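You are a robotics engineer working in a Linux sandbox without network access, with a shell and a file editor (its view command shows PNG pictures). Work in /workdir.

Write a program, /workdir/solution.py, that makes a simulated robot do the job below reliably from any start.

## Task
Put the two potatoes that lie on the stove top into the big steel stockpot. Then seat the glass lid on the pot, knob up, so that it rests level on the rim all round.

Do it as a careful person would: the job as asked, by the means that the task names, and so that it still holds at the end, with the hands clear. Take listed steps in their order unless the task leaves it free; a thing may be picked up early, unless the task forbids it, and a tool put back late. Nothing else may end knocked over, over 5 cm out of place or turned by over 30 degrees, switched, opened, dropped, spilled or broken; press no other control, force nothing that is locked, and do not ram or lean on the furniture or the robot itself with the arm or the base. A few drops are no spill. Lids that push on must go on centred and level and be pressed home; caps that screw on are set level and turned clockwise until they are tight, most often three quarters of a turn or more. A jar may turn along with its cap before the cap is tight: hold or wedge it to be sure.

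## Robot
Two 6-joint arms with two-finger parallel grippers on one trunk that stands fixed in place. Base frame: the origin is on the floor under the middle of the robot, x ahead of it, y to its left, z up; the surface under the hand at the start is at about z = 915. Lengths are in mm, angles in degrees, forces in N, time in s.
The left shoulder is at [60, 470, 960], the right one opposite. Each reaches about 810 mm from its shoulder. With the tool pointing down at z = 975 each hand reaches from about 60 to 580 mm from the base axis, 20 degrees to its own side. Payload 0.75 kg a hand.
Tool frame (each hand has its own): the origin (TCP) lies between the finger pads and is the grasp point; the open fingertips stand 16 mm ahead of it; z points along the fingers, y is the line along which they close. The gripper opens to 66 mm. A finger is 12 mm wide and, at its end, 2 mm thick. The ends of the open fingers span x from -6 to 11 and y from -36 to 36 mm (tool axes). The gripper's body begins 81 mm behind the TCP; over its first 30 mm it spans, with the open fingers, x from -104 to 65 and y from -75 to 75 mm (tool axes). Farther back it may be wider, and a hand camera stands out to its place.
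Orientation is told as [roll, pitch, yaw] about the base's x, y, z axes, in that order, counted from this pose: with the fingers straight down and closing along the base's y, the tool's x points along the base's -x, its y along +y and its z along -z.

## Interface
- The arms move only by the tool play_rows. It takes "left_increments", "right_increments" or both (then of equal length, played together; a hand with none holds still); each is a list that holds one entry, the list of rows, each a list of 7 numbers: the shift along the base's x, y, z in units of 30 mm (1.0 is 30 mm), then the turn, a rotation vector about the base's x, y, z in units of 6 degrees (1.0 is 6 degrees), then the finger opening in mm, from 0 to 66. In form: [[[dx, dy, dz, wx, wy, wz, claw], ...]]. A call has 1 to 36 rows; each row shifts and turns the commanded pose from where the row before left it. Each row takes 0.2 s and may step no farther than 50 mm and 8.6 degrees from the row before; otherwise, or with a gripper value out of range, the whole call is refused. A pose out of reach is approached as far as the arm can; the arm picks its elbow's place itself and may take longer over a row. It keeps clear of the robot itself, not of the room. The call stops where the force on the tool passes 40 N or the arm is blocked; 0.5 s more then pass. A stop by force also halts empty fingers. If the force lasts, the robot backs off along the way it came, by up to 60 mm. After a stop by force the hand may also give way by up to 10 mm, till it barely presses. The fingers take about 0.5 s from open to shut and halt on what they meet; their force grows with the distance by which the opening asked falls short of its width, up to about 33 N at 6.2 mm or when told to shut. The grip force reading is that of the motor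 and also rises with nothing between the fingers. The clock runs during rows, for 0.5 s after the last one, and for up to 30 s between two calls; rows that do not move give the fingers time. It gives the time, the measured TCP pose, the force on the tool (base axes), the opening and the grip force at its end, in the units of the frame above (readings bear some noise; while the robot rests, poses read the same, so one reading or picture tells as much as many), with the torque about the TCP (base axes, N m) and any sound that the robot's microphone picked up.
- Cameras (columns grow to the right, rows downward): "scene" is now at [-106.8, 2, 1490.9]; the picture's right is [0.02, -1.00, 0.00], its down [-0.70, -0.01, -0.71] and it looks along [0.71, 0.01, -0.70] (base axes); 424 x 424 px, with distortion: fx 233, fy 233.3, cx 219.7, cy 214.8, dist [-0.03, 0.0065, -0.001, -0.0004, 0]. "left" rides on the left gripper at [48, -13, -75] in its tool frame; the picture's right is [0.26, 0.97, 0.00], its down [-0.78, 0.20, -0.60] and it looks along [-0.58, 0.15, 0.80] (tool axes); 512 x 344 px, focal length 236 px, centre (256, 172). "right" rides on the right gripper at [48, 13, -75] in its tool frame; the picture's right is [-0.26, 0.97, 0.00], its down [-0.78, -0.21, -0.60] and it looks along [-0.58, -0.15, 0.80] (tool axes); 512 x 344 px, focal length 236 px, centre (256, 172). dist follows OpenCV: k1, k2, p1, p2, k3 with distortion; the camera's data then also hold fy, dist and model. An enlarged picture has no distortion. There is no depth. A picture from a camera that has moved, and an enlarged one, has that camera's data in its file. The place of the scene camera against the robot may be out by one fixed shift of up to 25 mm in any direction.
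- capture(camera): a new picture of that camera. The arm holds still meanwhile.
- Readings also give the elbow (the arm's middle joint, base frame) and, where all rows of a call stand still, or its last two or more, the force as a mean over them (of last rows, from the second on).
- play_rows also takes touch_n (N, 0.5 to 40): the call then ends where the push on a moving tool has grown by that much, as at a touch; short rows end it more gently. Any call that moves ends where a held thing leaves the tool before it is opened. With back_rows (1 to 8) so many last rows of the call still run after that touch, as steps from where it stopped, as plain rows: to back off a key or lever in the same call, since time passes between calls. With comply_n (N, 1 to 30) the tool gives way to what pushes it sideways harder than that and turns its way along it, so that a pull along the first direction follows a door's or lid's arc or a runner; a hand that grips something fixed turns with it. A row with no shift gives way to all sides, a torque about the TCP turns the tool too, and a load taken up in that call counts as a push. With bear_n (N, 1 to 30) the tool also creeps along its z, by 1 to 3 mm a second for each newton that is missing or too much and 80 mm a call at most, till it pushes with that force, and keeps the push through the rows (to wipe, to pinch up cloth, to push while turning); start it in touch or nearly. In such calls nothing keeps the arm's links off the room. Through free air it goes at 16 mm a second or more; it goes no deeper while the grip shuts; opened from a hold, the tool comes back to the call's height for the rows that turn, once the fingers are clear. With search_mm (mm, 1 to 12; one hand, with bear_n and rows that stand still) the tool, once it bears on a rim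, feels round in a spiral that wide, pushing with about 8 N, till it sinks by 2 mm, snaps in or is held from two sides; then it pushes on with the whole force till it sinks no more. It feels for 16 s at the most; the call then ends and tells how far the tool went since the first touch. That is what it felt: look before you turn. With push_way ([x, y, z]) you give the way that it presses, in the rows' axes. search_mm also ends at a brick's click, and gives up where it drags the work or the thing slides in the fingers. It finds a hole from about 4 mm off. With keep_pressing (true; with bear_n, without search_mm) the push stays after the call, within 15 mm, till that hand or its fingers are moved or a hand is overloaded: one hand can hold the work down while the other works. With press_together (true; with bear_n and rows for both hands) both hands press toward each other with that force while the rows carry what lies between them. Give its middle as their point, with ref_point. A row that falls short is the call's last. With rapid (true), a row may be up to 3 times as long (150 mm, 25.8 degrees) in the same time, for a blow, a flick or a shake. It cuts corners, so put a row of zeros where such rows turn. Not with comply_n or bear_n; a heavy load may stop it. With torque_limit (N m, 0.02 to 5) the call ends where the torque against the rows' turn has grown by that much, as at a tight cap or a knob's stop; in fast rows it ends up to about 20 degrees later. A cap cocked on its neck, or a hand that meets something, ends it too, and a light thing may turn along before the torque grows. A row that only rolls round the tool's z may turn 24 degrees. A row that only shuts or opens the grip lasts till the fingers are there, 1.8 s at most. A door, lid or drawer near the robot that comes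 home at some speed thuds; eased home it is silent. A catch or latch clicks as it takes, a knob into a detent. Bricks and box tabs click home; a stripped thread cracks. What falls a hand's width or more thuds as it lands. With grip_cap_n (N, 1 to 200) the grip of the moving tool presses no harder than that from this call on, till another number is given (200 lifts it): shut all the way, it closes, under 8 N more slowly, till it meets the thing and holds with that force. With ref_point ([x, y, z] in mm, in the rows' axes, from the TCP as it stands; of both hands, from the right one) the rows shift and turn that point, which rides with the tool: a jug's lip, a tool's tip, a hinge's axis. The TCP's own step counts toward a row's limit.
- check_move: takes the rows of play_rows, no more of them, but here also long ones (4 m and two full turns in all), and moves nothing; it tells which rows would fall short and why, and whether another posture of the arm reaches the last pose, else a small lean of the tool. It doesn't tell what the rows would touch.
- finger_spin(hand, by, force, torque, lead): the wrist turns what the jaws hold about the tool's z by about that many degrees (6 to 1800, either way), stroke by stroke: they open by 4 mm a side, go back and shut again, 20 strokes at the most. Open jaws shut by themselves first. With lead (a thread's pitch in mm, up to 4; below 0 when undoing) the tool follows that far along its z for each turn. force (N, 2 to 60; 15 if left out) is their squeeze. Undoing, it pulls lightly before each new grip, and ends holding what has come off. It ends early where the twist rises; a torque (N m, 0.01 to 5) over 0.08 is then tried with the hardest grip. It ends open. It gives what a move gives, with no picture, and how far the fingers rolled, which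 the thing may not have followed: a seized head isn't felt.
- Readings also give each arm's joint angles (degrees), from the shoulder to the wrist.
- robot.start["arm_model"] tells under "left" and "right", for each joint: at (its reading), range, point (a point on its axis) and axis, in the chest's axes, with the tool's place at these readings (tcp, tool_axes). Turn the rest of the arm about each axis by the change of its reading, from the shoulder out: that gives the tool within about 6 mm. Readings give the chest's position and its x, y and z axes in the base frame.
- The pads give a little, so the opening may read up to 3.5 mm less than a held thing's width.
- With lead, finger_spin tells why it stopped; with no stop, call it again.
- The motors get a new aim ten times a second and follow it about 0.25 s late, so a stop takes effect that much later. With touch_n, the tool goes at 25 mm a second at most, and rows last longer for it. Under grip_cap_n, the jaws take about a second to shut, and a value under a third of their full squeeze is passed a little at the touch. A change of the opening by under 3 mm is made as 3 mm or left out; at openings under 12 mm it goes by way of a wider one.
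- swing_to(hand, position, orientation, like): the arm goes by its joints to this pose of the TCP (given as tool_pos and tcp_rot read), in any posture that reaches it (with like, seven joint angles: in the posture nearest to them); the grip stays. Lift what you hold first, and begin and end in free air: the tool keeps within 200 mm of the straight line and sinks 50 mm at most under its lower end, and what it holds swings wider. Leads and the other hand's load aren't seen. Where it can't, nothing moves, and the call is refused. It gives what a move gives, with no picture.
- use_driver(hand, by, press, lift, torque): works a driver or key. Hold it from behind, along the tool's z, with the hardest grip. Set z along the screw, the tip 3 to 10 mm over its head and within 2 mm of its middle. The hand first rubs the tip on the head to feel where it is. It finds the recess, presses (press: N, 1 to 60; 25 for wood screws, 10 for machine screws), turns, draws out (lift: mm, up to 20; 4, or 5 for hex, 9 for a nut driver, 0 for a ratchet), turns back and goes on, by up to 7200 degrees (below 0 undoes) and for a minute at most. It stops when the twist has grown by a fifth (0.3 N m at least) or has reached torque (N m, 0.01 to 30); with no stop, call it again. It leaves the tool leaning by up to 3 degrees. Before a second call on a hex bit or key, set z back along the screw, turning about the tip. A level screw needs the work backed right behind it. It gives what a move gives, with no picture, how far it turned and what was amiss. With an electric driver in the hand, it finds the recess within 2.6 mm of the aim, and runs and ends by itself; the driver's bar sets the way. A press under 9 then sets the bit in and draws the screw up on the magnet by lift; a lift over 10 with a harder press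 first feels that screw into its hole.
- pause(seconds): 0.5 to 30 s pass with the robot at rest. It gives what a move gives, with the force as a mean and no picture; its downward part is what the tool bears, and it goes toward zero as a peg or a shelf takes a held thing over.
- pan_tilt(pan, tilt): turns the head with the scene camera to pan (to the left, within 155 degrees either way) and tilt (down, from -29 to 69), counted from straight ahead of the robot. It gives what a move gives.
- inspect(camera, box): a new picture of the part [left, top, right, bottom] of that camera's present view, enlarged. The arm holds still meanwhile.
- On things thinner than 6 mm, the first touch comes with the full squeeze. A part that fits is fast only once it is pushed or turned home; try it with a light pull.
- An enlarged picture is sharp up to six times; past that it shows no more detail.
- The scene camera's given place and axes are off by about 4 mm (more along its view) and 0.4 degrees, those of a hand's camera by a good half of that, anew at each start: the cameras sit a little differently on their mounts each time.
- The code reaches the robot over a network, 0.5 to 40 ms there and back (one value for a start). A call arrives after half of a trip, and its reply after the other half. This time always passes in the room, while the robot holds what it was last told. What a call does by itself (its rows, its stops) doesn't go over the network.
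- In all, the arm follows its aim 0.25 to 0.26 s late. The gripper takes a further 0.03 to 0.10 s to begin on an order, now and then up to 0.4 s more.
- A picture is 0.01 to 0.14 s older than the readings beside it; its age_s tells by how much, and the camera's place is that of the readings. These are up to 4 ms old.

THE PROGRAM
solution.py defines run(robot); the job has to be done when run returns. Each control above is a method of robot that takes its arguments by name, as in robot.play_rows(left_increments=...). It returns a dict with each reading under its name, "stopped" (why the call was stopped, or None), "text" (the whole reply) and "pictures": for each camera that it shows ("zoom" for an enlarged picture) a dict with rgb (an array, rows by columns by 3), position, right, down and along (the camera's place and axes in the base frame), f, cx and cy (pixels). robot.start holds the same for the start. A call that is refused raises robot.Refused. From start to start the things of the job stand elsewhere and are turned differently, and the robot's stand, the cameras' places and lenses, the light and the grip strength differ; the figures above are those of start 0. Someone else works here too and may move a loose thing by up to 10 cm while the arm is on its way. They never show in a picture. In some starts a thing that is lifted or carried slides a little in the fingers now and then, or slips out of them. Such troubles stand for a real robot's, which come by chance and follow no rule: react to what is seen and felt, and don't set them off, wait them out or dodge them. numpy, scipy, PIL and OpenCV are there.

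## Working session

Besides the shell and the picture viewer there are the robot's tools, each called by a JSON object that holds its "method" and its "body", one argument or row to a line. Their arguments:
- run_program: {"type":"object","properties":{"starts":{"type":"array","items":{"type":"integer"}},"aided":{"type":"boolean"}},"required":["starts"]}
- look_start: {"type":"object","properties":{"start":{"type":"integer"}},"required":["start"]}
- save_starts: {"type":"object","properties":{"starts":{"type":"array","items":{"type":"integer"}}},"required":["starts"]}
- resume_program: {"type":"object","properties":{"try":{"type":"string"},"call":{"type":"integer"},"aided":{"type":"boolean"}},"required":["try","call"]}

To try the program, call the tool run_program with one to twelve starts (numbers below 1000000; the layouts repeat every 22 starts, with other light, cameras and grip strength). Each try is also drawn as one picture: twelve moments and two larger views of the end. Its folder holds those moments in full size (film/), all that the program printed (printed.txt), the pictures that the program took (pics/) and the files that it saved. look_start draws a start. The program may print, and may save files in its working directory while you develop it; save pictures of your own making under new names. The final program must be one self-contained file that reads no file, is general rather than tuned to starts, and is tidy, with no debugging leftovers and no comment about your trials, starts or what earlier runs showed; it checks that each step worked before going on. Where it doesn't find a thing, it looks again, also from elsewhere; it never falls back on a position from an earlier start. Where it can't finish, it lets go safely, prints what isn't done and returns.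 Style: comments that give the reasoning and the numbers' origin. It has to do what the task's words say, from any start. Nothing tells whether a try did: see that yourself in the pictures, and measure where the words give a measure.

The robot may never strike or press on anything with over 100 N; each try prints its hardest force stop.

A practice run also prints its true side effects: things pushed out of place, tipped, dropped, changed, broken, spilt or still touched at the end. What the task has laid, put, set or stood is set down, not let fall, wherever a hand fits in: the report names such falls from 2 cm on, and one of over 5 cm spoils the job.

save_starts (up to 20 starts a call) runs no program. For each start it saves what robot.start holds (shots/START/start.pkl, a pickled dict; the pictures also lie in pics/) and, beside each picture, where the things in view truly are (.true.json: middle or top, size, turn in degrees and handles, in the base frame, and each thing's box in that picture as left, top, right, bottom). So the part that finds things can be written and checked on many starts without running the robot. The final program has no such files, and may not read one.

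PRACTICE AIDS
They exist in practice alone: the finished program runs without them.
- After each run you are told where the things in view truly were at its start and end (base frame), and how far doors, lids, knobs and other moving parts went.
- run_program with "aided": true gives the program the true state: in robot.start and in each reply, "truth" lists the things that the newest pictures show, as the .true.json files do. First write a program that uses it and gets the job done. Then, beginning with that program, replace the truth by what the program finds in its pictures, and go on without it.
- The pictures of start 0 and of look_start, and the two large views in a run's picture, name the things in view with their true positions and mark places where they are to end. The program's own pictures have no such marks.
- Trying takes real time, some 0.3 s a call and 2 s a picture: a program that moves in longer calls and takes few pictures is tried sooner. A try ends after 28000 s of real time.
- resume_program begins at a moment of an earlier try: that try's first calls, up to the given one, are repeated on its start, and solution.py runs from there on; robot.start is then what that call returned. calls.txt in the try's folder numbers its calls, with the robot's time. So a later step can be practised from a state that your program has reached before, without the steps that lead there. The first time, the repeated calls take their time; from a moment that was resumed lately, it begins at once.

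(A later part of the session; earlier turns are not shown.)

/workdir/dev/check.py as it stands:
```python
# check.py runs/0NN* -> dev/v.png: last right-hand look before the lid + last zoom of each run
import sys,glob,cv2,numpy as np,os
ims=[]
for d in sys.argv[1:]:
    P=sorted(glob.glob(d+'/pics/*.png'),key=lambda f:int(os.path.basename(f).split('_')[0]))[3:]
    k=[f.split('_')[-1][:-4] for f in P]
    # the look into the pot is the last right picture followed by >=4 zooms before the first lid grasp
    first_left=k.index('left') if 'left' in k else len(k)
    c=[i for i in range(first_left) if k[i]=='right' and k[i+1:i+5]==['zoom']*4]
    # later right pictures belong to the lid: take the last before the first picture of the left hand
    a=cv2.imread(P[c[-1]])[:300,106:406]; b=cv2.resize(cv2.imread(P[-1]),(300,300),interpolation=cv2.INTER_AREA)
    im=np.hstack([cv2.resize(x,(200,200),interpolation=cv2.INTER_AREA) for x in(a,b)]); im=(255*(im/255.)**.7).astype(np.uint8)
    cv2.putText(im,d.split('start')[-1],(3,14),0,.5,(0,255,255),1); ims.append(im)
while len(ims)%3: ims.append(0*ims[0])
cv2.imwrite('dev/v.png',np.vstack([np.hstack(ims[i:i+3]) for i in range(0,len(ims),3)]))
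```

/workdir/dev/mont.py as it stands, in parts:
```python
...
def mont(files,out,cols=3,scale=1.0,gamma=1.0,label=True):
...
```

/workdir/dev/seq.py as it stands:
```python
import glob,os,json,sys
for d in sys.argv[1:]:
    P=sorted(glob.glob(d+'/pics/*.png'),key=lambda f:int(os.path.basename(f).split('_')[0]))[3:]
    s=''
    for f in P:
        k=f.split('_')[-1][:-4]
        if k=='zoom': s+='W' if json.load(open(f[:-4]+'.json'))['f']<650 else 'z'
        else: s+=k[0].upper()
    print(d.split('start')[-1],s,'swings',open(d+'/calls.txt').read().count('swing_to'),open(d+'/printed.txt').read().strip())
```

View /workdir/dev/v.png

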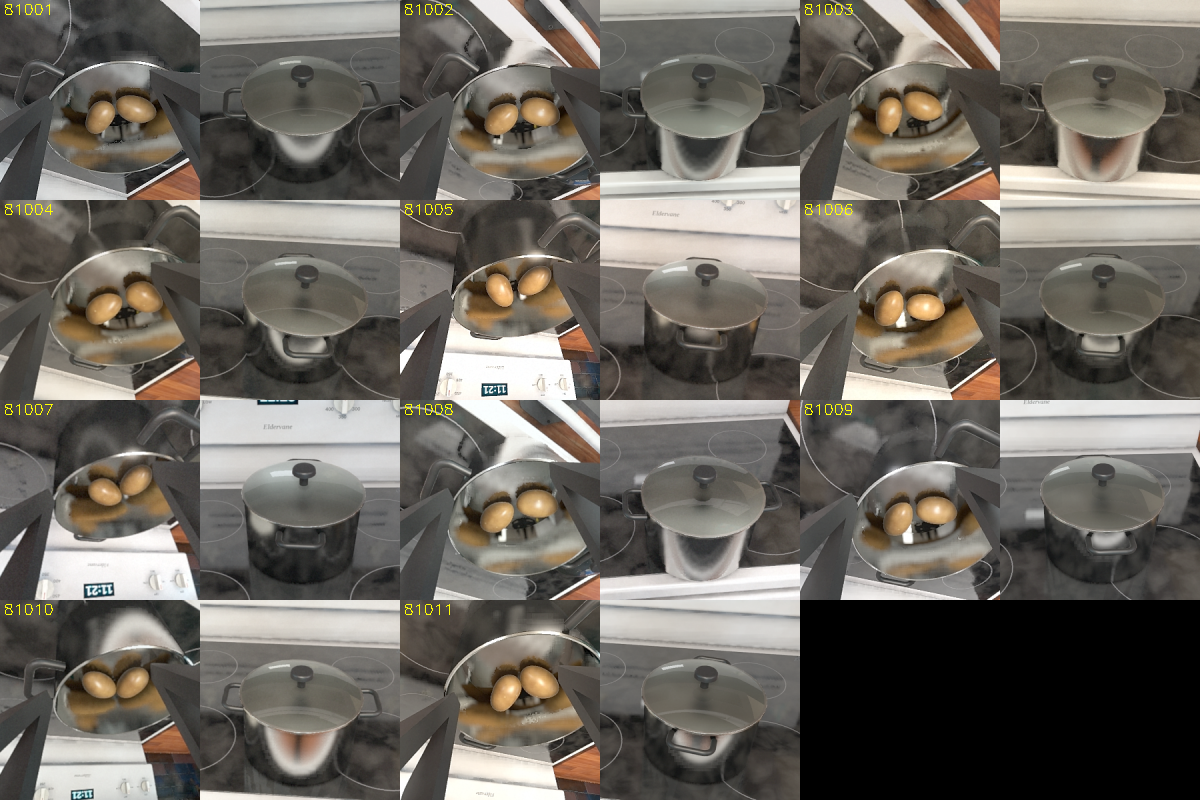

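```bash
cd /workdir; for s in 81004 81009; do echo == $s; awk '$2>95' runs/051_start$s/calls.txt | sed 's/ s play_rows/p/; s/ s inspect/Z/; s/ s capture/C/; s/ s swing_to/SWING/' | tr '\n' ';' | cut -c1-1500; echo; ls runs/051_start$s/pics/*.png | xargs -n1 basename | tail -n +24 | tr '\n' ' '; echo; done
```

```text
== 81004
84 95.6p;85 97.7p;86 97.7C;87 99.2p;88 99.2C;89 100.6p;90 100.6C;91 102.0p;92 102.0Z;93 102.9p;94 103.8p;95 104.7p;96 107.8p;97 108.5SWING;98 109.8p;99 113.9p;100 113.9Z;101 114.1Z;102 114.3Z;103 114.3Z;104 114.4Z;105 118.5p;106 120.6p;107 121.5p;108 122.2p;109 122.2C;110 123.8p;111 124.8p;112 125.5p;113 125.5C;114 126.9p;115 126.9C;116 128.3p;117 128.3Z;118 129.2p;119 129.9p;120 132.7p;121 137.0p;122 137.0Z;123 138.0p;124 138.7p;125 139.9p;126 140.9p;127 141.6p;128 141.6Z;129 142.7p;130 144.8p;131 145.8p;132 146.7p;133 151.8p;134 151.8Z;135 152.0Z;136 152.0Z;

074_zoom.png 091_right.png 093_zoom.png 094_zoom.png 095_zoom.png 096_zoom.png 097_zoom.png 101_left.png 103_left.png 105_left.png 108_zoom.png 118_zoom.png 119_zoom.png 120_zoom.png 121_zoom.png 122_zoom.png 128_left.png 132_left.png 134_left.png 137_zoom.png 143_zoom.png 149_zoom.png 156_zoom.png 157_zoom.png 158_zoom.png 
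== 81009
83 99.2p;84 101.5p;85 101.5C;86 103.0p;87 103.7p;88 103.8C;89 105.2p;90 105.9p;91 106.7p;92 106.7C;93 108.1p;94 108.1Z;95 109.1p;96 110.0p;97 111.0p;98 113.2p;99 114.0SWING;100 115.3p;101 116.4p;102 120.8p;103 120.8Z;104 121.0Z;105 121.2Z;106 121.3Z;107 121.4Z;108 125.6p;109 127.8p;110 127.8C;111 129.2p;112 130.0p;113 130.0C;114 131.6p;115 131.7C;116 132.5p;117 133.4p;118 133.4C;119 134.9p;120 134.9Z;121 135.9p;122 136.6p;123 137.3p;124 140.3p;125 141.0SWING;126 142.3p;127 146.5p;128 146.5Z;129 146.7Z;130 146.9Z;131 147.0Z;132 147.1Z;133 151.3p;134 153.4p;135 154.2p;136 154.9p;137 154.9C;138 156.4p;139 156.4C;140 157.8p;141 157.8C;142 158.7p;143 158.7C;144 160.1p;145 160.1Z;146 161.1p;147 161.8p;148 162.6p;149 165.3p;150 170.0p;151 170.8SWING;152 171.7p;153 171.7Z;154 172.7p;155 173.5SWING;156 174.5p;157 175.2SWING;158 176.3p;159 177.1SWING;160 177.8p;161 178.9p;162 180.1p;163 181.0p;164 181.7p;165 181.7Z;166 182.9p;167 185.0p;168 186.0p;169 186.8p;170 191.9p;171 192.0Z;172 192.1Z;173 192.2Z;174 195.7p;175 196.4p;176 197.2p;177 197.9p;178 197.9C;179 199.3p;180 200.1p;181 200.8p;182 200.8C;183 202.2p;184 203.0p;185 203.7p;186 204.4p;187 204.5C;188 205.3p;189 206.1p;190 206.1C;191 207.5p;192 207.6Z;193 208.7p;194 210.4p;195 211.2p;196 211.2Z;197 212.4p;198 213.2p;199 213.9p;200 214.7p;201 215.4p;202 216.1p;203 217.2p;204 218.2p;205 218.9p;206 218.9Z;207 219.9p;208 219.9Z;209 220.8p;210 221.5p;211 222.2p;212 223.0p;213 224.1p;214 225.0p;215 225.9p;216 225.9Z;217 227.0p;218 229.2

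070_zoom.png 089_right.png 092_zoom.png 093_zoom.png 094_zoom.png 095_zoom.png 096_zoom.png 100_left.png 103_left.png 107_left.png 110_zoom.png 121_zoom.png 122_zoom.png 123_zoom.png 124_zoom.png 125_zoom.png 129_left.png 132_left.png 134_left.png 137_left.png 140_zoom.png 149_zoom.png 150_zoom.png 151_zoom.png 152_zoom.png 153_zoom.png 159_left.png 161_left.png 163_left.png 165_left.png 168_zoom.png 177_zoom.png 190_zoom.png 197_zoom.png 198_zoom.png 199_zoom.png 204_right.png 208_right.png 214_right.png 217_right.png 219_zoom.png 223_zoom.png 234_zoom.png 236_zoom.png 245_zoom.png 250_zoom.png 251_zoom.png 252_zoom.png 
```

View /workdir/runs/051_start81009/film.png

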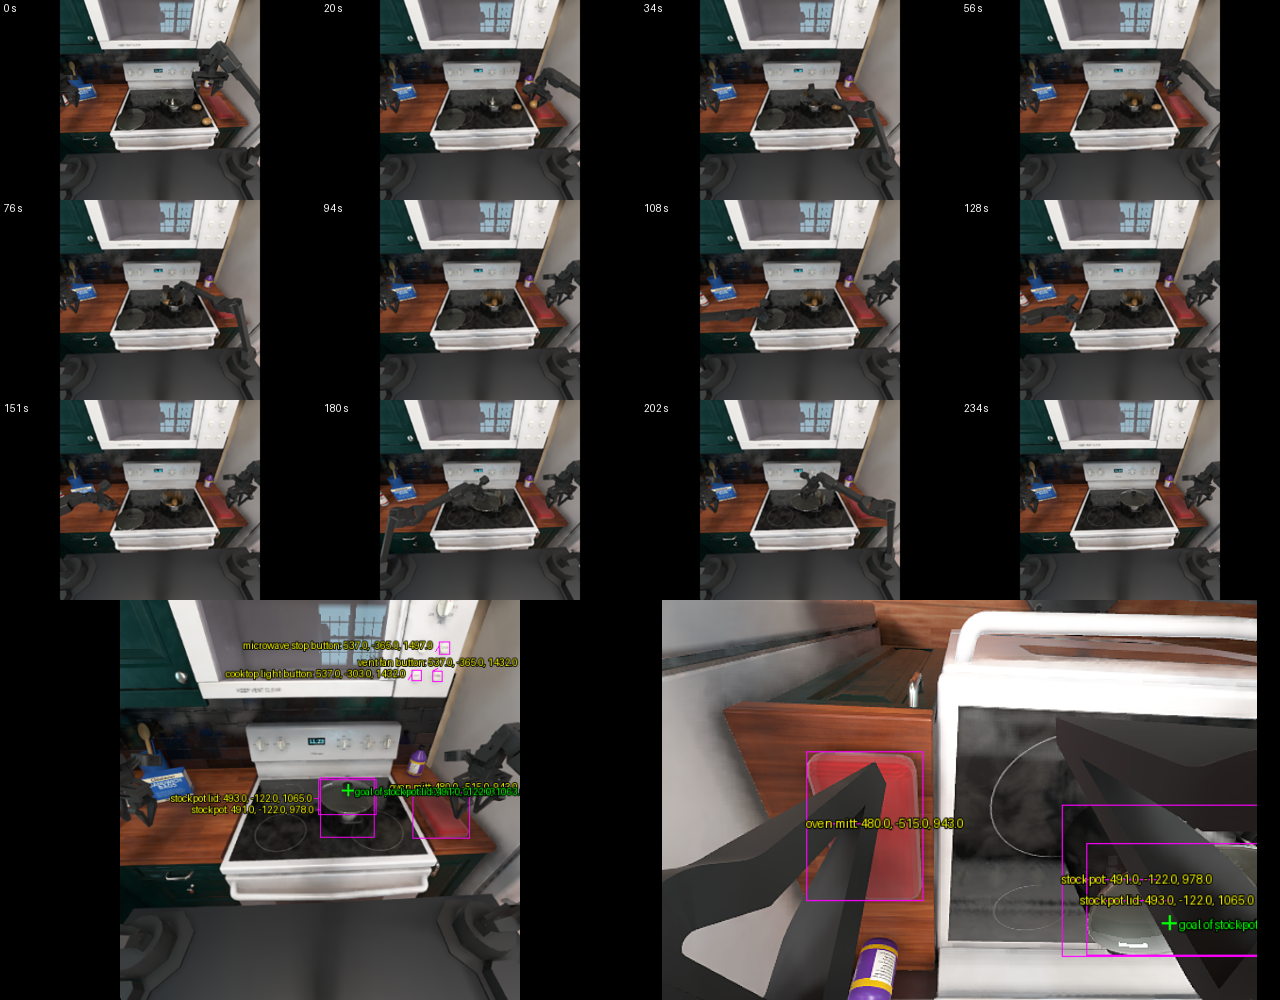

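{"method": "run_program", "body": {
  "starts": [81012,81013,81014,81015,81016,81017,81018,81019,81020,81021,81022]
}}

```text
start 81012: the program ran to its end; ended at 156 s after 146 calls; force stops 0; side effects: none; picture: runs/052_start81012/film.png
truly, at the start (base frame, mm): potato middle [568.0, -278.0, 936.0], turned -2.0 degrees; stockpot middle [539.0, -76.0, 978.0], turned -8.0 degrees; potato middle [393.0, -347.0, 939.0], turned -11.0 degrees; stockpot lid middle [509.0, 197.0, 940.0], turned -177.0 degrees; oven mitt middle [480.0, -515.0, 943.0]; vent fan button middle [537.0, -365.0, 1432.0], slid to -0.0 (shut 0.0, open 3.0); cooktop light button middle [537.0, -303.0, 1432.0], slid to -0.0 (shut 0.0, open 3.0); utensil unit top drawer middle [500.0, 529.0, 805.0], slid to 0.0 (shut 0.0, open 400.0)
truly, at the end (base frame, mm): stockpot middle [539.0, -76.0, 978.0], turned -8.0 degrees; stockpot lid middle [539.0, -75.0, 1065.0], turned 158.0 degrees; oven mitt middle [480.0, -515.0, 943.0]; vent fan button middle [537.0, -365.0, 1432.0], slid to -0.0 (shut 0.0, open 3.0); cooktop light button middle [537.0, -303.0, 1432.0], slid to -0.0 (shut 0.0, open 3.0)
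truly, parts that move: vent fan button slides from 0 (shut) to 3 (open) mm: -0 at the start, -0 to -0 on the way, -0 at the end; cooktop light button slides from 0 (shut) to 3 (open) mm: -0 at the start, -0 to -0 on the way, -0 at the end; utensil unit top drawer slides from 0 (shut) to 400 (open) mm: 0 at the start, 0 to 0 on the way, 0 at the end; front right burner knob turns from 0 (shut) to 270 (open) degrees: 0 at the start, 0 to 0 on the way, 0 at the end; back right burner knob turns from 0 (shut) to 270 (open) degrees: 0 at the start, 0 to 0 on the way, 0 at the end; oven knob turns from 0 (shut) to 300 (open) degrees: 0 at the start, 0 to 0 on the way, 0 at the end; back left burner knob turns from 0 (shut) to 270 (open) degrees: 0 at the start, 0 to 0 on the way, 0 at the end; microwave turntable turns from 0 (shut) to 360 (open) degrees: 0 at the start, 0 to 0 on the way, 0 at the end

start 81013: the program ran to its end; ended at 171 s after 153 calls; force stops 0; side effects: none; picture: runs/052_start81013/film.png
truly, at the start (base frame, mm): potato middle [477.0, -351.0, 936.0], turned 114.0 degrees; stockpot middle [465.0, -73.0, 978.0], turned -179.0 degrees; potato middle [328.0, -283.0, 939.0], turned -166.0 degrees; stockpot lid middle [412.0, 224.0, 940.0], turned 171.0 degrees; oven mitt middle [480.0, -515.0, 943.0]; vent fan button middle [537.0, -365.0, 1432.0], slid to -0.0 (shut 0.0, open 3.0); cooktop light button middle [537.0, -303.0, 1432.0], slid to -0.0 (shut 0.0, open 3.0); utensil unit top drawer middle [500.0, 529.0, 805.0], slid to 0.0 (shut 0.0, open 400.0)
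truly, at the end (base frame, mm): stockpot middle [465.0, -73.0, 978.0], turned -179.0 degrees; stockpot lid middle [465.0, -73.0, 1065.0], turned 150.0 degrees; oven mitt middle [480.0, -515.0, 943.0]; vent fan button middle [537.0, -365.0, 1432.0], slid to -0.0 (shut 0.0, open 3.0); cooktop light button middle [537.0, -303.0, 1432.0], slid to -0.0 (shut 0.0, open 3.0)
truly, parts that move: vent fan button slides from 0 (shut) to 3 (open) mm: -0 at the start, -0 to -0 on the way, -0 at the end; cooktop light button slides from 0 (shut) to 3 (open) mm: -0 at the start, -0 to -0 on the way, -0 at the end; utensil unit top drawer slides from 0 (shut) to 400 (open) mm: 0 at the start, 0 to 0 on the way, 0 at the end; oven door turns from 0 (shut) to 88 (open) degrees: -0 at the start, -0 to -0 on the way, -0 at the end; oven knob turns from 0 (shut) to 300 (open) degrees: 0 at the start, 0 to 0 on the way, 0 at the end; back right burner knob turns from 0 (shut) to 270 (open) degrees: 0 at the start, 0 to 0 on the way, 0 at the end; back left burner knob turns from 0 (shut) to 270 (open) degrees: 0 at the start, 0 to 0 on the way, 0 at the end; front right burner knob turns from 0 (shut) to 270 (open) degrees: 0 at the start, 0 to 0 on the way, 0 at the end

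start 81014: the program ran to its end; ended at 172 s after 164 calls; force stops 0; side effects: none; picture: runs/052_start81014/film.png
truly, at the start (base frame, mm): potato middle [617.0, -269.0, 936.0], turned 39.0 degrees; stockpot middle [536.0, -45.0, 978.0], turned -173.0 degrees; potato middle [501.0, -295.0, 939.0], turned 83.0 degrees; stockpot lid middle [627.0, 261.0, 940.0], turned 89.0 degrees; oven mitt middle [630.0, -465.0, 943.0]
truly, at the end (base frame, mm): stockpot middle [537.0, -43.0, 978.0], turned -174.0 degrees; stockpot lid middle [537.0, -42.0, 1065.0], turned 59.0 degrees; oven mitt middle [630.0, -465.0, 943.0]
truly, parts that move: vent fan button slides from 0 (shut) to 3 (open) mm: -0 at the start, -0 to -0 on the way, -0 at the end; cooktop light button slides from 0 (shut) to 3 (open) mm: -0 at the start, -0 to -0 on the way, -0 at the end; microwave stop button slides from 0 (shut) to 3 (open) mm: -0 at the start, -0 to -0 on the way, -0 at the end; microwave start button slides from 0 (shut) to 3 (open) mm: -0 at the start, -0 to -0 on the way, -0 at the end; oven knob turns from 0 (shut) to 300 (open) degrees: 0 at the start, 0 to 0 on the way, 0 at the end; back right burner knob turns from 0 (shut) to 270 (open) degrees: 0 at the start, 0 to 0 on the way, 0 at the end; oven door turns from 0 (shut) to 88 (open) degrees: -0 at the start, -0 to -0 on the way, -0 at the end; front right burner knob turns from 0 (shut) to 270 (open) degrees: 0 at the start, 0 to 0 on the way, 0 at the end

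start 81015: the program ran to its end; ended at 173 s after 166 calls; force stops 0; side effects: none; picture: runs/052_start81015/film.png
truly, at the start (base frame, mm): potato middle [545.0, -308.0, 936.0], turned 162.0 degrees; stockpot middle [500.0, -37.0, 978.0], turned 90.0 degrees; potato middle [418.0, -244.0, 939.0], turned -25.0 degrees; stockpot lid middle [480.0, 203.0, 940.0], turned 0.0 degrees; oven mitt middle [530.0, -515.0, 943.0]; vent fan button middle [587.0, -365.0, 1432.0], slid to -0.0 (shut 0.0, open 3.0); cooktop light button middle [587.0, -303.0, 1432.0], slid to -0.0 (shut 0.0, open 3.0); utensil unit top drawer middle [550.0, 529.0, 805.0], slid to 0.0 (shut 0.0, open 400.0)
truly, at the end (base frame, mm): stockpot middle [500.0, -37.0, 978.0], turned 90.0 degrees; stockpot lid middle [499.0, -39.0, 1065.0], turned -20.0 degrees; oven mitt middle [530.0, -515.0, 943.0]; vent fan button middle [587.0, -365.0, 1432.0], slid to -0.0 (shut 0.0, open 3.0); cooktop light button middle [587.0, -303.0, 1432.0], slid to -0.0 (shut 0.0, open 3.0)
truly, parts that move: vent fan button slides from 0 (shut) to 3 (open) mm: -0 at the start, -0 to -0 on the way, -0 at the end; cooktop light button slides from 0 (shut) to 3 (open) mm: -0 at the start, -0 to -0 on the way, -0 at the end; utensil unit top drawer slides from 0 (shut) to 400 (open) mm: 0 at the start, 0 to 0 on the way, 0 at the end; microwave start button slides from 0 (shut) to 3 (open) mm: -0 at the start, -0 to -0 on the way, -0 at the end; microwave stop button slides from 0 (shut) to 3 (open) mm: -0 at the start, -0 to -0 on the way, -0 at the end; oven door turns from 0 (shut) to 88 (open) degrees: -0 at the start, -0 to -0 on the way, -0 at the end; oven knob turns from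 0 (shut) to 300 (open) degrees: 0 at the start, 0 to 0 on the way, 0 at the end; back left burner knob turns from 0 (shut) to 270 (open) degrees: 0 at the start, 0 to 0 on the way, 0 at the end

start 81016: the program ran to its end; ended at 166 s after 149 calls; force stops 0; side effects: none; picture: runs/052_start81016/film.png
truly, at the start (base frame, mm): potato middle [489.0, -255.0, 936.0], turned -79.0 degrees; stockpot middle [530.0, -30.0, 978.0], turned 90.0 degrees; potato middle [344.0, -206.0, 939.0], turned -67.0 degrees; stockpot lid middle [443.0, 263.0, 940.0], turned 82.0 degrees; oven mitt middle [480.0, -465.0, 943.0]; vent fan button middle [537.0, -315.0, 1432.0], slid to -0.0 (shut 0.0, open 3.0); utensil unit top drawer middle [500.0, 579.0, 805.0], slid to 0.0 (shut 0.0, open 400.0); cooktop light button middle [537.0, -253.0, 1432.0], slid to -0.0 (shut 0.0, open 3.0); microwave stop button middle [537.0, -315.0, 1497.0], slid to -0.0 (shut 0.0, open 3.0)
truly, at the end (base frame, mm): stockpot middle [530.0, -29.0, 978.0], turned 90.0 degrees; stockpot lid middle [531.0, -31.0, 1065.0], turned 58.0 degrees; oven mitt middle [480.0, -465.0, 943.0]; vent fan button middle [537.0, -315.0, 1432.0], slid to -0.0 (shut 0.0, open 3.0); cooktop light button middle [537.0, -253.0, 1432.0], slid to -0.0 (shut 0.0, open 3.0); microwave stop button middle [537.0, -315.0, 1497.0], slid to -0.0 (shut 0.0, open 3.0)
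truly, parts that move: vent fan button slides from 0 (shut) to 3 (open) mm: -0 at the start, -0 to -0 on the way, -0 at the end; utensil unit top drawer slides from 0 (shut) to 400 (open) mm: 0 at the start, 0 to 0 on the way, 0 at the end; cooktop light button slides from 0 (shut) to 3 (open) mm: -0 at the start, -0 to -0 on the way, -0 at the end; microwave stop button slides from 0 (shut) to 3 (open) mm: -0 at the start, -0 to -0 on the way, -0 at the end; microwave start button slides from 0 (shut) to 3 (open) mm: -0 at the start, -0 to -0 on the way, -0 at the end; oven door turns from 0 (shut) to 88 (open) degrees: -0 at the start, -0 to -0 on the way, -0 at the end; oven knob turns from 0 (shut) to 300 (open) degrees: 0 at the start, 0 to 0 on the way, 0 at the end; back right burner knob turns from 0 (shut) to 270 (open) degrees: 0 at the start, 0 to 0 on the way, 0 at the end

start 81017: the program ran to its end; ended at 197 s after 184 calls; force stops 0; side effects: none; picture: runs/052_start81017/film.png
truly, at the start (base frame, mm): potato middle [600.0, -278.0, 936.0], turned -2.0 degrees; stockpot middle [543.0, -80.0, 978.0], turned 90.0 degrees; potato middle [544.0, -363.0, 939.0], turned -3.0 degrees; stockpot lid middle [591.0, 220.0, 940.0], turned -162.0 degrees; oven mitt middle [530.0, -515.0, 943.0]; vent fan button middle [587.0, -365.0, 1432.0], slid to -0.0 (shut 0.0, open 3.0); cooktop light button middle [587.0, -303.0, 1432.0], slid to -0.0 (shut 0.0, open 3.0); utensil unit top drawer middle [550.0, 529.0, 805.0], slid to 0.0 (shut 0.0, open 400.0)
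truly, at the end (base frame, mm): stockpot middle [544.0, -79.0, 978.0], turned 90.0 degrees; stockpot lid middle [545.0, -79.0, 1065.0], turned 167.0 degrees; oven mitt middle [530.0, -515.0, 943.0]; vent fan button middle [587.0, -365.0, 1432.0], slid to -0.0 (shut 0.0, open 3.0); cooktop light button middle [587.0, -303.0, 1432.0], slid to -0.0 (shut 0.0, open 3.0)
truly, parts that move: vent fan button slides from 0 (shut) to 3 (open) mm: -0 at the start, -0 to -0 on the way, -0 at the end; cooktop light button slides from 0 (shut) to 3 (open) mm: -0 at the start, -0 to -0 on the way, -0 at the end; utensil unit top drawer slides from 0 (shut) to 400 (open) mm: 0 at the start, 0 to 0 on the way, 0 at the end; front right burner knob turns from 0 (shut) to 270 (open) degrees: 0 at the start, 0 to 0 on the way, 0 at the end; back right burner knob turns from 0 (shut) to 270 (open) degrees: 0 at the start, 0 to 0 on the way, 0 at the end; microwave stop button slides from 0 (shut) to 3 (open) mm: -0 at the start, -0 to -0 on the way, -0 at the end; microwave start button slides from 0 (shut) to 3 (open) mm: -0 at the start, -0 to -0 on the way, -0 at the end; oven knob turns from 0 (shut) to 300 (open) degrees: 0 at the start, 0 to 0 on the way, 0 at the end

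start 81018: the program ran to its end; ended at 170 s after 168 calls; force stops 0; side effects: none; picture: runs/052_start81018/film.png
truly, at the start (base frame, mm): potato middle [638.0, -278.0, 936.0], turned -2.0 degrees; stockpot middle [540.0, -87.0, 978.0], turned 171.0 degrees; potato middle [462.0, -287.0, 939.0], turned 108.0 degrees; stockpot lid middle [595.0, 202.0, 940.0], turned -173.0 degrees; oven mitt middle [530.0, -515.0, 943.0]; vent fan button middle [587.0, -365.0, 1432.0], slid to -0.0 (shut 0.0, open 3.0); cooktop light button middle [587.0, -303.0, 1432.0], slid to -0.0 (shut 0.0, open 3.0); utensil unit top drawer middle [550.0, 529.0, 805.0], slid to 0.0 (shut 0.0, open 400.0)
truly, at the end (base frame, mm): stockpot middle [546.0, -86.0, 978.0], turned 171.0 degrees; stockpot lid middle [545.0, -88.0, 1065.0], turned 156.0 degrees; oven mitt middle [530.0, -515.0, 943.0]; vent fan button middle [587.0, -365.0, 1432.0], slid to -0.0 (shut 0.0, open 3.0); cooktop light button middle [587.0, -303.0, 1432.0], slid to -0.0 (shut 0.0, open 3.0)
truly, parts that move: vent fan button slides from 0 (shut) to 3 (open) mm: -0 at the start, -0 to -0 on the way, -0 at the end; cooktop light button slides from 0 (shut) to 3 (open) mm: -0 at the start, -0 to -0 on the way, -0 at the end; utensil unit top drawer slides from 0 (shut) to 400 (open) mm: 0 at the start, 0 to 0 on the way, 0 at the end; microwave start button slides from 0 (shut) to 3 (open) mm: -0 at the start, -0 to -0 on the way, -0 at the end; microwave stop button slides from 0 (shut) to 3 (open) mm: -0 at the start, -0 to -0 on the way, -0 at the end; back right burner knob turns from 0 (shut) to 270 (open) degrees: 0 at the start, 0 to 0 on the way, 0 at the end; front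 right burner knob turns from 0 (shut) to 270 (open) degrees: 0 at the start, 0 to 0 on the way, 0 at the end; oven knob turns from 0 (shut) to 300 (open) degrees: 0 at the start, 0 to 0 on the way, 0 at the end

start 81019: the program ran to its end; ended at 127 s after 119 calls; force stops 0; side effects: none; picture: runs/052_start81019/film.png
truly, at the start (base frame, mm): potato middle [619.0, -228.0, 936.0], turned -2.0 degrees; stockpot middle [447.0, -29.0, 978.0], turned 159.0 degrees; potato middle [423.0, -272.0, 939.0], turned 59.0 degrees; stockpot lid middle [525.0, 279.0, 940.0], turned 93.0 degrees; oven mitt middle [480.0, -465.0, 943.0]; vent fan button middle [537.0, -315.0, 1432.0], slid to -0.0 (shut 0.0, open 3.0); utensil unit top drawer middle [500.0, 579.0, 805.0], slid to 0.0 (shut 0.0, open 400.0); cooktop light button middle [537.0, -253.0, 1432.0], slid to -0.0 (shut 0.0, open 3.0); microwave stop button middle [537.0, -315.0, 1497.0], slid to -0.0 (shut 0.0, open 3.0)
truly, at the end (base frame, mm): stockpot middle [447.0, -29.0, 978.0], turned 159.0 degrees; stockpot lid middle [447.0, -29.0, 1065.0], turned 63.0 degrees; oven mitt middle [480.0, -465.0, 943.0]; vent fan button middle [537.0, -315.0, 1432.0], slid to -0.0 (shut 0.0, open 3.0); cooktop light button middle [537.0, -253.0, 1432.0], slid to -0.0 (shut 0.0, open 3.0); microwave stop button middle [537.0, -315.0, 1497.0], slid to -0.0 (shut 0.0, open 3.0)
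truly, parts that move: vent fan button slides from 0 (shut) to 3 (open) mm: -0 at the start, -0 to -0 on the way, -0 at the end; utensil unit top drawer slides from 0 (shut) to 400 (open) mm: 0 at the start, 0 to 0 on the way, 0 at the end; cooktop light button slides from 0 (shut) to 3 (open) mm: -0 at the start, -0 to -0 on the way, -0 at the end; microwave stop button slides from 0 (shut) to 3 (open) mm: -0 at the start, -0 to -0 on the way, -0 at the end; front right burner knob turns from 0 (shut) to 270 (open) degrees: 0 at the start, 0 to 0 on the way, 0 at the end; back right burner knob turns from 0 (shut) to 270 (open) degrees: 0 at the start, 0 to 0 on the way, 0 at the end; microwave start button slides from 0 (shut) to 3 (open) mm: -0 at the start, -0 to -0 on the way, -0 at the end; oven knob turns from 0 (shut) to 300 (open) degrees: 0 at the start, 0 to 0 on the way, 0 at the end

start 81020: the program ran to its end; ended at 190 s after 181 calls; force stops 3, the hardest at 40 N; side effects: none; picture: runs/052_start81020/film.png
truly, at the start (base frame, mm): potato middle [593.0, -261.0, 936.0], turned 65.0 degrees; stockpot middle [541.0, -30.0, 978.0], turned 90.0 degrees; potato middle [382.0, -158.0, 939.0], turned -179.0 degrees; stockpot lid middle [521.0, 210.0, 940.0], turned 0.0 degrees; oven mitt middle [530.0, -465.0, 943.0]; vent fan button middle [587.0, -315.0, 1432.0], slid to -0.0 (shut 0.0, open 3.0); utensil unit top drawer middle [550.0, 579.0, 805.0], slid to 0.0 (shut 0.0, open 400.0)
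truly, at the end (base frame, mm): stockpot middle [541.0, -31.0, 978.0], turned 91.0 degrees; stockpot lid middle [541.0, -31.0, 1065.0], turned -20.0 degrees; oven mitt middle [530.0, -465.0, 943.0]; vent fan button middle [587.0, -315.0, 1432.0], slid to -0.0 (shut 0.0, open 3.0)
truly, parts that move: vent fan button slides from 0 (shut) to 3 (open) mm: -0 at the start, -0 to -0 on the way, -0 at the end; utensil unit top drawer slides from 0 (shut) to 400 (open) mm: 0 at the start, 0 to 0 on the way, 0 at the end; cooktop light button slides from 0 (shut) to 3 (open) mm: -0 at the start, -0 to -0 on the way, -0 at the end; microwave start button slides from 0 (shut) to 3 (open) mm: -0 at the start, -0 to -0 on the way, -0 at the end; oven door turns from 0 (shut) to 88 (open) degrees: -0 at the start, -0 to -0 on the way, -0 at the end; oven knob turns from 0 (shut) to 300 (open) degrees: 0 at the start, 0 to 0 on the way, 0 at the end; back right burner knob turns from 0 (shut) to 270 (open) degrees: 0 at the start, 0 to 0 on the way, 0 at the end; back left burner knob turns from 0 (shut) to 270 (open) degrees: 0 at the start, 0 to 0 on the way, 0 at the end

start 81021: the program ran to its end; ended at 145 s after 137 calls; force stops 0; side effects: none; picture: runs/052_start81021/film.png
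truly, at the start (base frame, mm): potato middle [427.0, -257.0, 936.0], turned -118.0 degrees; stockpot middle [391.0, -10.0, 978.0], turned 176.0 degrees; potato middle [311.0, -265.0, 939.0], turned -102.0 degrees; stockpot lid middle [454.0, 243.0, 940.0], turned 3.0 degrees; oven mitt middle [480.0, -465.0, 943.0]; utensil unit top drawer middle [500.0, 579.0, 805.0], slid to 0.0 (shut 0.0, open 400.0)
truly, at the end (base frame, mm): stockpot middle [391.0, -10.0, 978.0], turned 176.0 degrees; stockpot lid middle [391.0, -9.0, 1065.0], turned -15.0 degrees; oven mitt middle [480.0, -465.0, 943.0]
truly, parts that move: utensil unit top drawer slides from 0 (shut) to 400 (open) mm: 0 at the start, 0 to 0 on the way, 0 at the end; oven knob turns from 0 (shut) to 300 (open) degrees: 0 at the start, 0 to 0 on the way, 0 at the end; back right burner knob turns from 0 (shut) to 270 (open) degrees: 0 at the start, 0 to 0 on the way, 0 at the end; back left burner knob turns from 0 (shut) to 270 (open) degrees: 0 at the start, 0 to 0 on the way, 0 at the end; oven door turns from 0 (shut) to 88 (open) degrees: -0 at the start, -0 to -0 on the way, -0 at the end; front right burner knob turns from 0 (shut) to 270 (open) degrees: 0 at the start, 0 to 0 on the way, 0 at the end; front left burner knob turns from 0 (shut) to 270 (open) degrees: 0 at the start, 0 to 0 on the way, 0 at the end; microwave door turns from 0 (shut) to 88 (open) degrees: 0 at the start, 0 to 0 on the way, 0 at the end

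start 81022: the program ran to its end; ended at 135 s after 119 calls; force stops 0; side effects: none; picture: runs/052_start81022/film.png
truly, at the start (base frame, mm): potato middle [581.0, -278.0, 936.0], turned -2.0 degrees; stockpot middle [438.0, -46.0, 978.0], turned 7.0 degrees; potato middle [399.0, -325.0, 939.0], turned -94.0 degrees; stockpot lid middle [479.0, 223.0, 940.0], turned -78.0 degrees; oven mitt middle [480.0, -515.0, 943.0]; vent fan button middle [537.0, -365.0, 1432.0], slid to -0.0 (shut 0.0, open 3.0); cooktop light button middle [537.0, -303.0, 1432.0], slid to -0.0 (shut 0.0, open 3.0); utensil unit top drawer middle [500.0, 529.0, 805.0], slid to 0.0 (shut 0.0, open 400.0); microwave stop button middle [537.0, -365.0, 1497.0], slid to -0.0 (shut 0.0, open 3.0); microwave start button middle [537.0, -303.0, 1497.0], slid to -0.0 (shut 0.0, open 3.0)
truly, at the end (base frame, mm): stockpot middle [439.0, -45.0, 978.0], turned 7.0 degrees; stockpot lid middle [439.0, -44.0, 1065.0], turned -100.0 degrees; oven mitt middle [480.0, -515.0, 943.0]; vent fan button middle [537.0, -365.0, 1432.0], slid to -0.0 (shut 0.0, open 3.0); cooktop light button middle [537.0, -303.0, 1432.0], slid to -0.0 (shut 0.0, open 3.0); microwave stop button middle [537.0, -365.0, 1497.0], slid to -0.0 (shut 0.0, open 3.0); microwave start button middle [537.0, -303.0, 1497.0], slid to -0.0 (shut 0.0, open 3.0); utensil unit top drawer middle [500.0, 529.0, 805.0], slid to 0.0 (shut 0.0, open 400.0)
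truly, parts that move: vent fan button slides from 0 (shut) to 3 (open) mm: -0 at the start, -0 to -0 on the way, -0 at the end; cooktop light button slides from 0 (shut) to 3 (open) mm: -0 at the start, -0 to -0 on the way, -0 at the end; utensil unit top drawer slides from 0 (shut) to 400 (open) mm: 0 at the start, 0 to 0 on the way, 0 at the end; microwave stop button slides from 0 (shut) to 3 (open) mm: -0 at the start, -0 to -0 on the way, -0 at the end; microwave start button slides from 0 (shut) to 3 (open) mm: -0 at the start, -0 to -0 on the way, -0 at the end; front right burner knob turns from 0 (shut) to 270 (open) degrees: 0 at the start, 0 to 0 on the way, 0 at the end; back right burner knob turns from 0 (shut) to 270 (open) degrees: 0 at the start, 0 to 0 on the way, 0 at the end; oven knob turns from 0 (shut) to 300 (open) degrees: 0 at the start, 0 to 0 on the way, 0 at the end
```

```bash
cd /workdir; python dev/seq.py runs/052*; python dev/check.py runs/052*; md5sum solution.py dev/solution_049.py runs/052_start81022/solution.py
```

```text
81012 WzWzRzRRRzRWzWzRzRRRzRzWzWzLLLzzzzzzRRRzzzzzz swings 2 
81013 WzWzRzRRRzRWzWzRzRRRzRzWzWzLLLzzzzzzRRRRzzzzzzzz swings 2 
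81014 WzWzRzRRRzRWzWzRzRRRzRzWzWzLLLLzzzzzzRRRzzzzzz swings 2 
81015 WzWzRzRRRzRWzWzRzRRRzRzWzWzLLLzzzzzzRRRzzzzzzzz swings 2 
81016 WzWzRzRRRzRWzWzRzRRRzRzWzWzLLLzzzzzzRRRRRzzzzzz swings 2 
81017 WzWzRzRRRRzRWzWzRzRRWzWzRzRRRRzRzWzWzLLLzzzzzzRRRRzzzzzzzz swings 2 
81018 WzWzRzRRRzRWzWzRzRRRzRzWzWzLLLzzzzzzWRRRzzzzzzzzzz swings 2 
81019 WzWzRzRRRzRWzWzRzRRRzRzWzWzLLLzzzzzzzz swings 2 
81020 WzWzRzRRRzRWzWzRzRRRRzRzWzWzLLLzzzzzzRRRRzzzzzzzz swings 5 
81021 WzWzRzRRRzRWzWzRzRRRzRWWzWzLWWzWzLLLLzzzzzWzz swings 2 
81022 WzWzRzRRRzRWzWzRzRRRzRzWzWzLLLzzzzzzzz swings 2 
2329f19faf7cad5e2b3a9c471fc18d53  solution.py
2329f19faf7cad5e2b3a9c471fc18d53  dev/solution_049.py
2329f19faf7cad5e2b3a9c471fc18d53  runs/052_start81022/solution.py
```

View /workdir/dev/v.png

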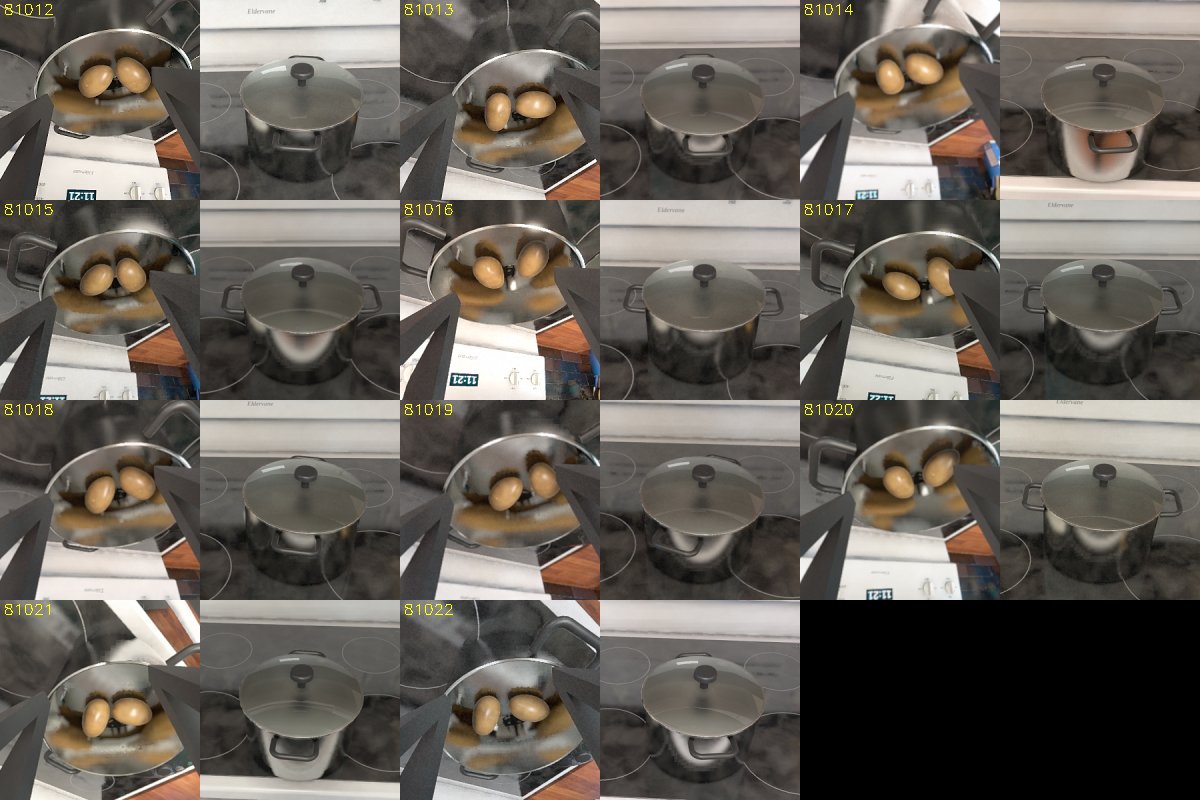

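```bash
cd /workdir; python - <<'E'
import glob,os,sys
sys.path.insert(0,'dev'); from mont import mont
def P(s): return sorted(glob.glob(f'runs/052_start{s}/pics/*.png'),key=lambda f:int(os.path.basename(f).split('_')[0]))[3:]
a,b=P(81017),P(81021)
mont([a[13],a[17],a[19],a[20], b[26],b[29],b[31],b[35]],'dev/v.png',4,0.6,0.7)
print([os.path.basename(f) for f in (a[13],a[17],a[19],a[20],b[26],b[29],b[31],b[35])])
E
```

```text
['058_zoom.png', '064_zoom.png', '068_right.png', '071_zoom.png', '095_zoom.png', '105_zoom.png', '107_zoom.png', '116_left.png']
```

View /workdir/dev/v.png

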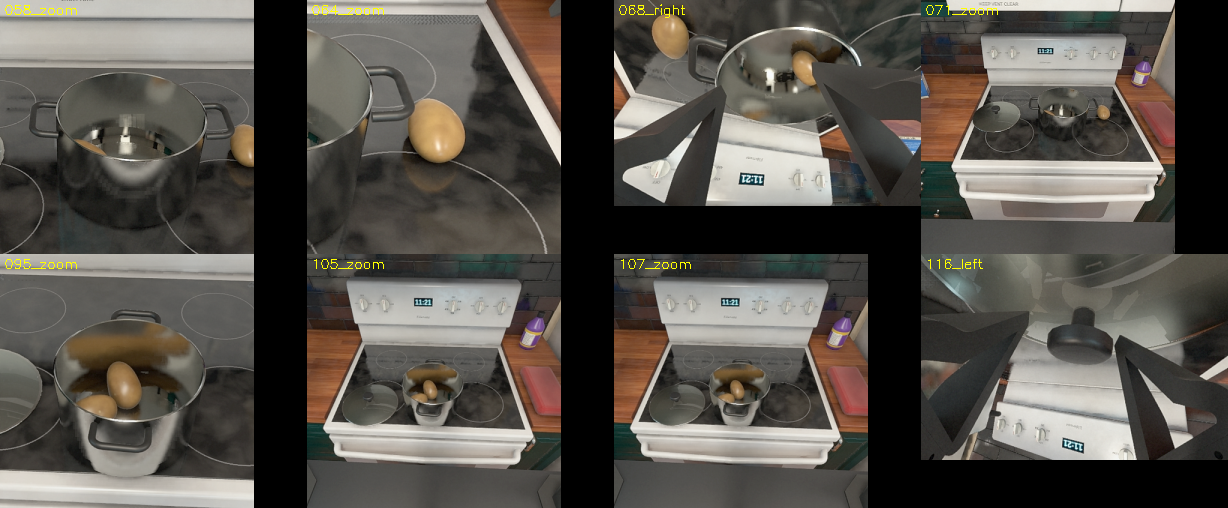

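```bash
cd /workdir; python - <<'E'
import glob,os,sys
sys.path.insert(0,'dev'); from mont import mont
def P(s): return sorted(glob.glob(f'runs/052_start{s}/pics/*.png'),key=lambda f:int(os.path.basename(f).split('_')[0]))[3:]
a,b=P(81017),P(81021)
mont([a[15],a[16],a[18],a[24], b[23],b[27],b[29],b[33]],'dev/v.png',4,0.6,0.7)
E
```

```text
(no output)
```

View /workdir/dev/v.png

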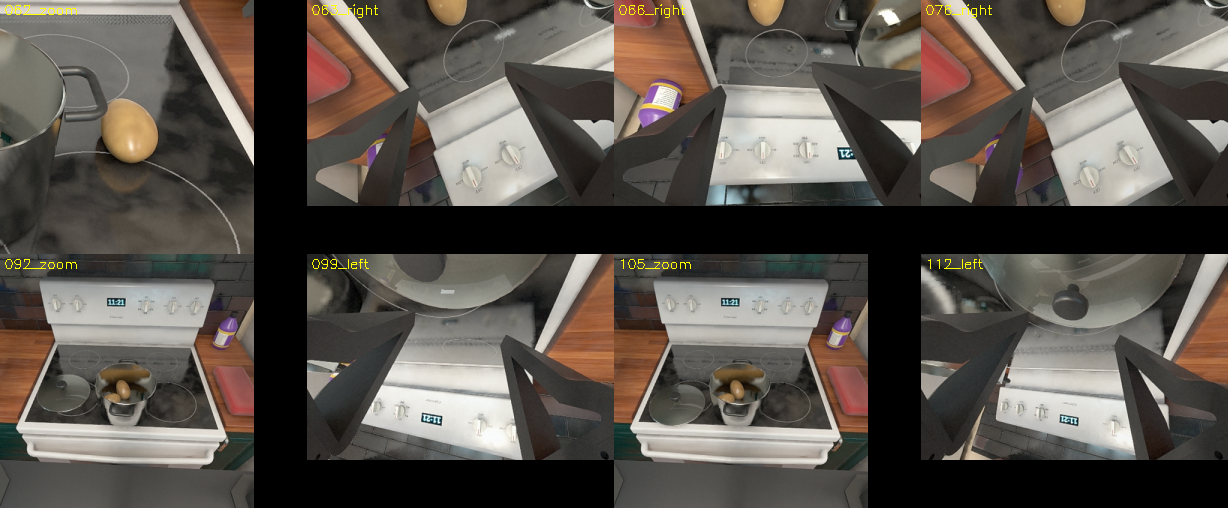

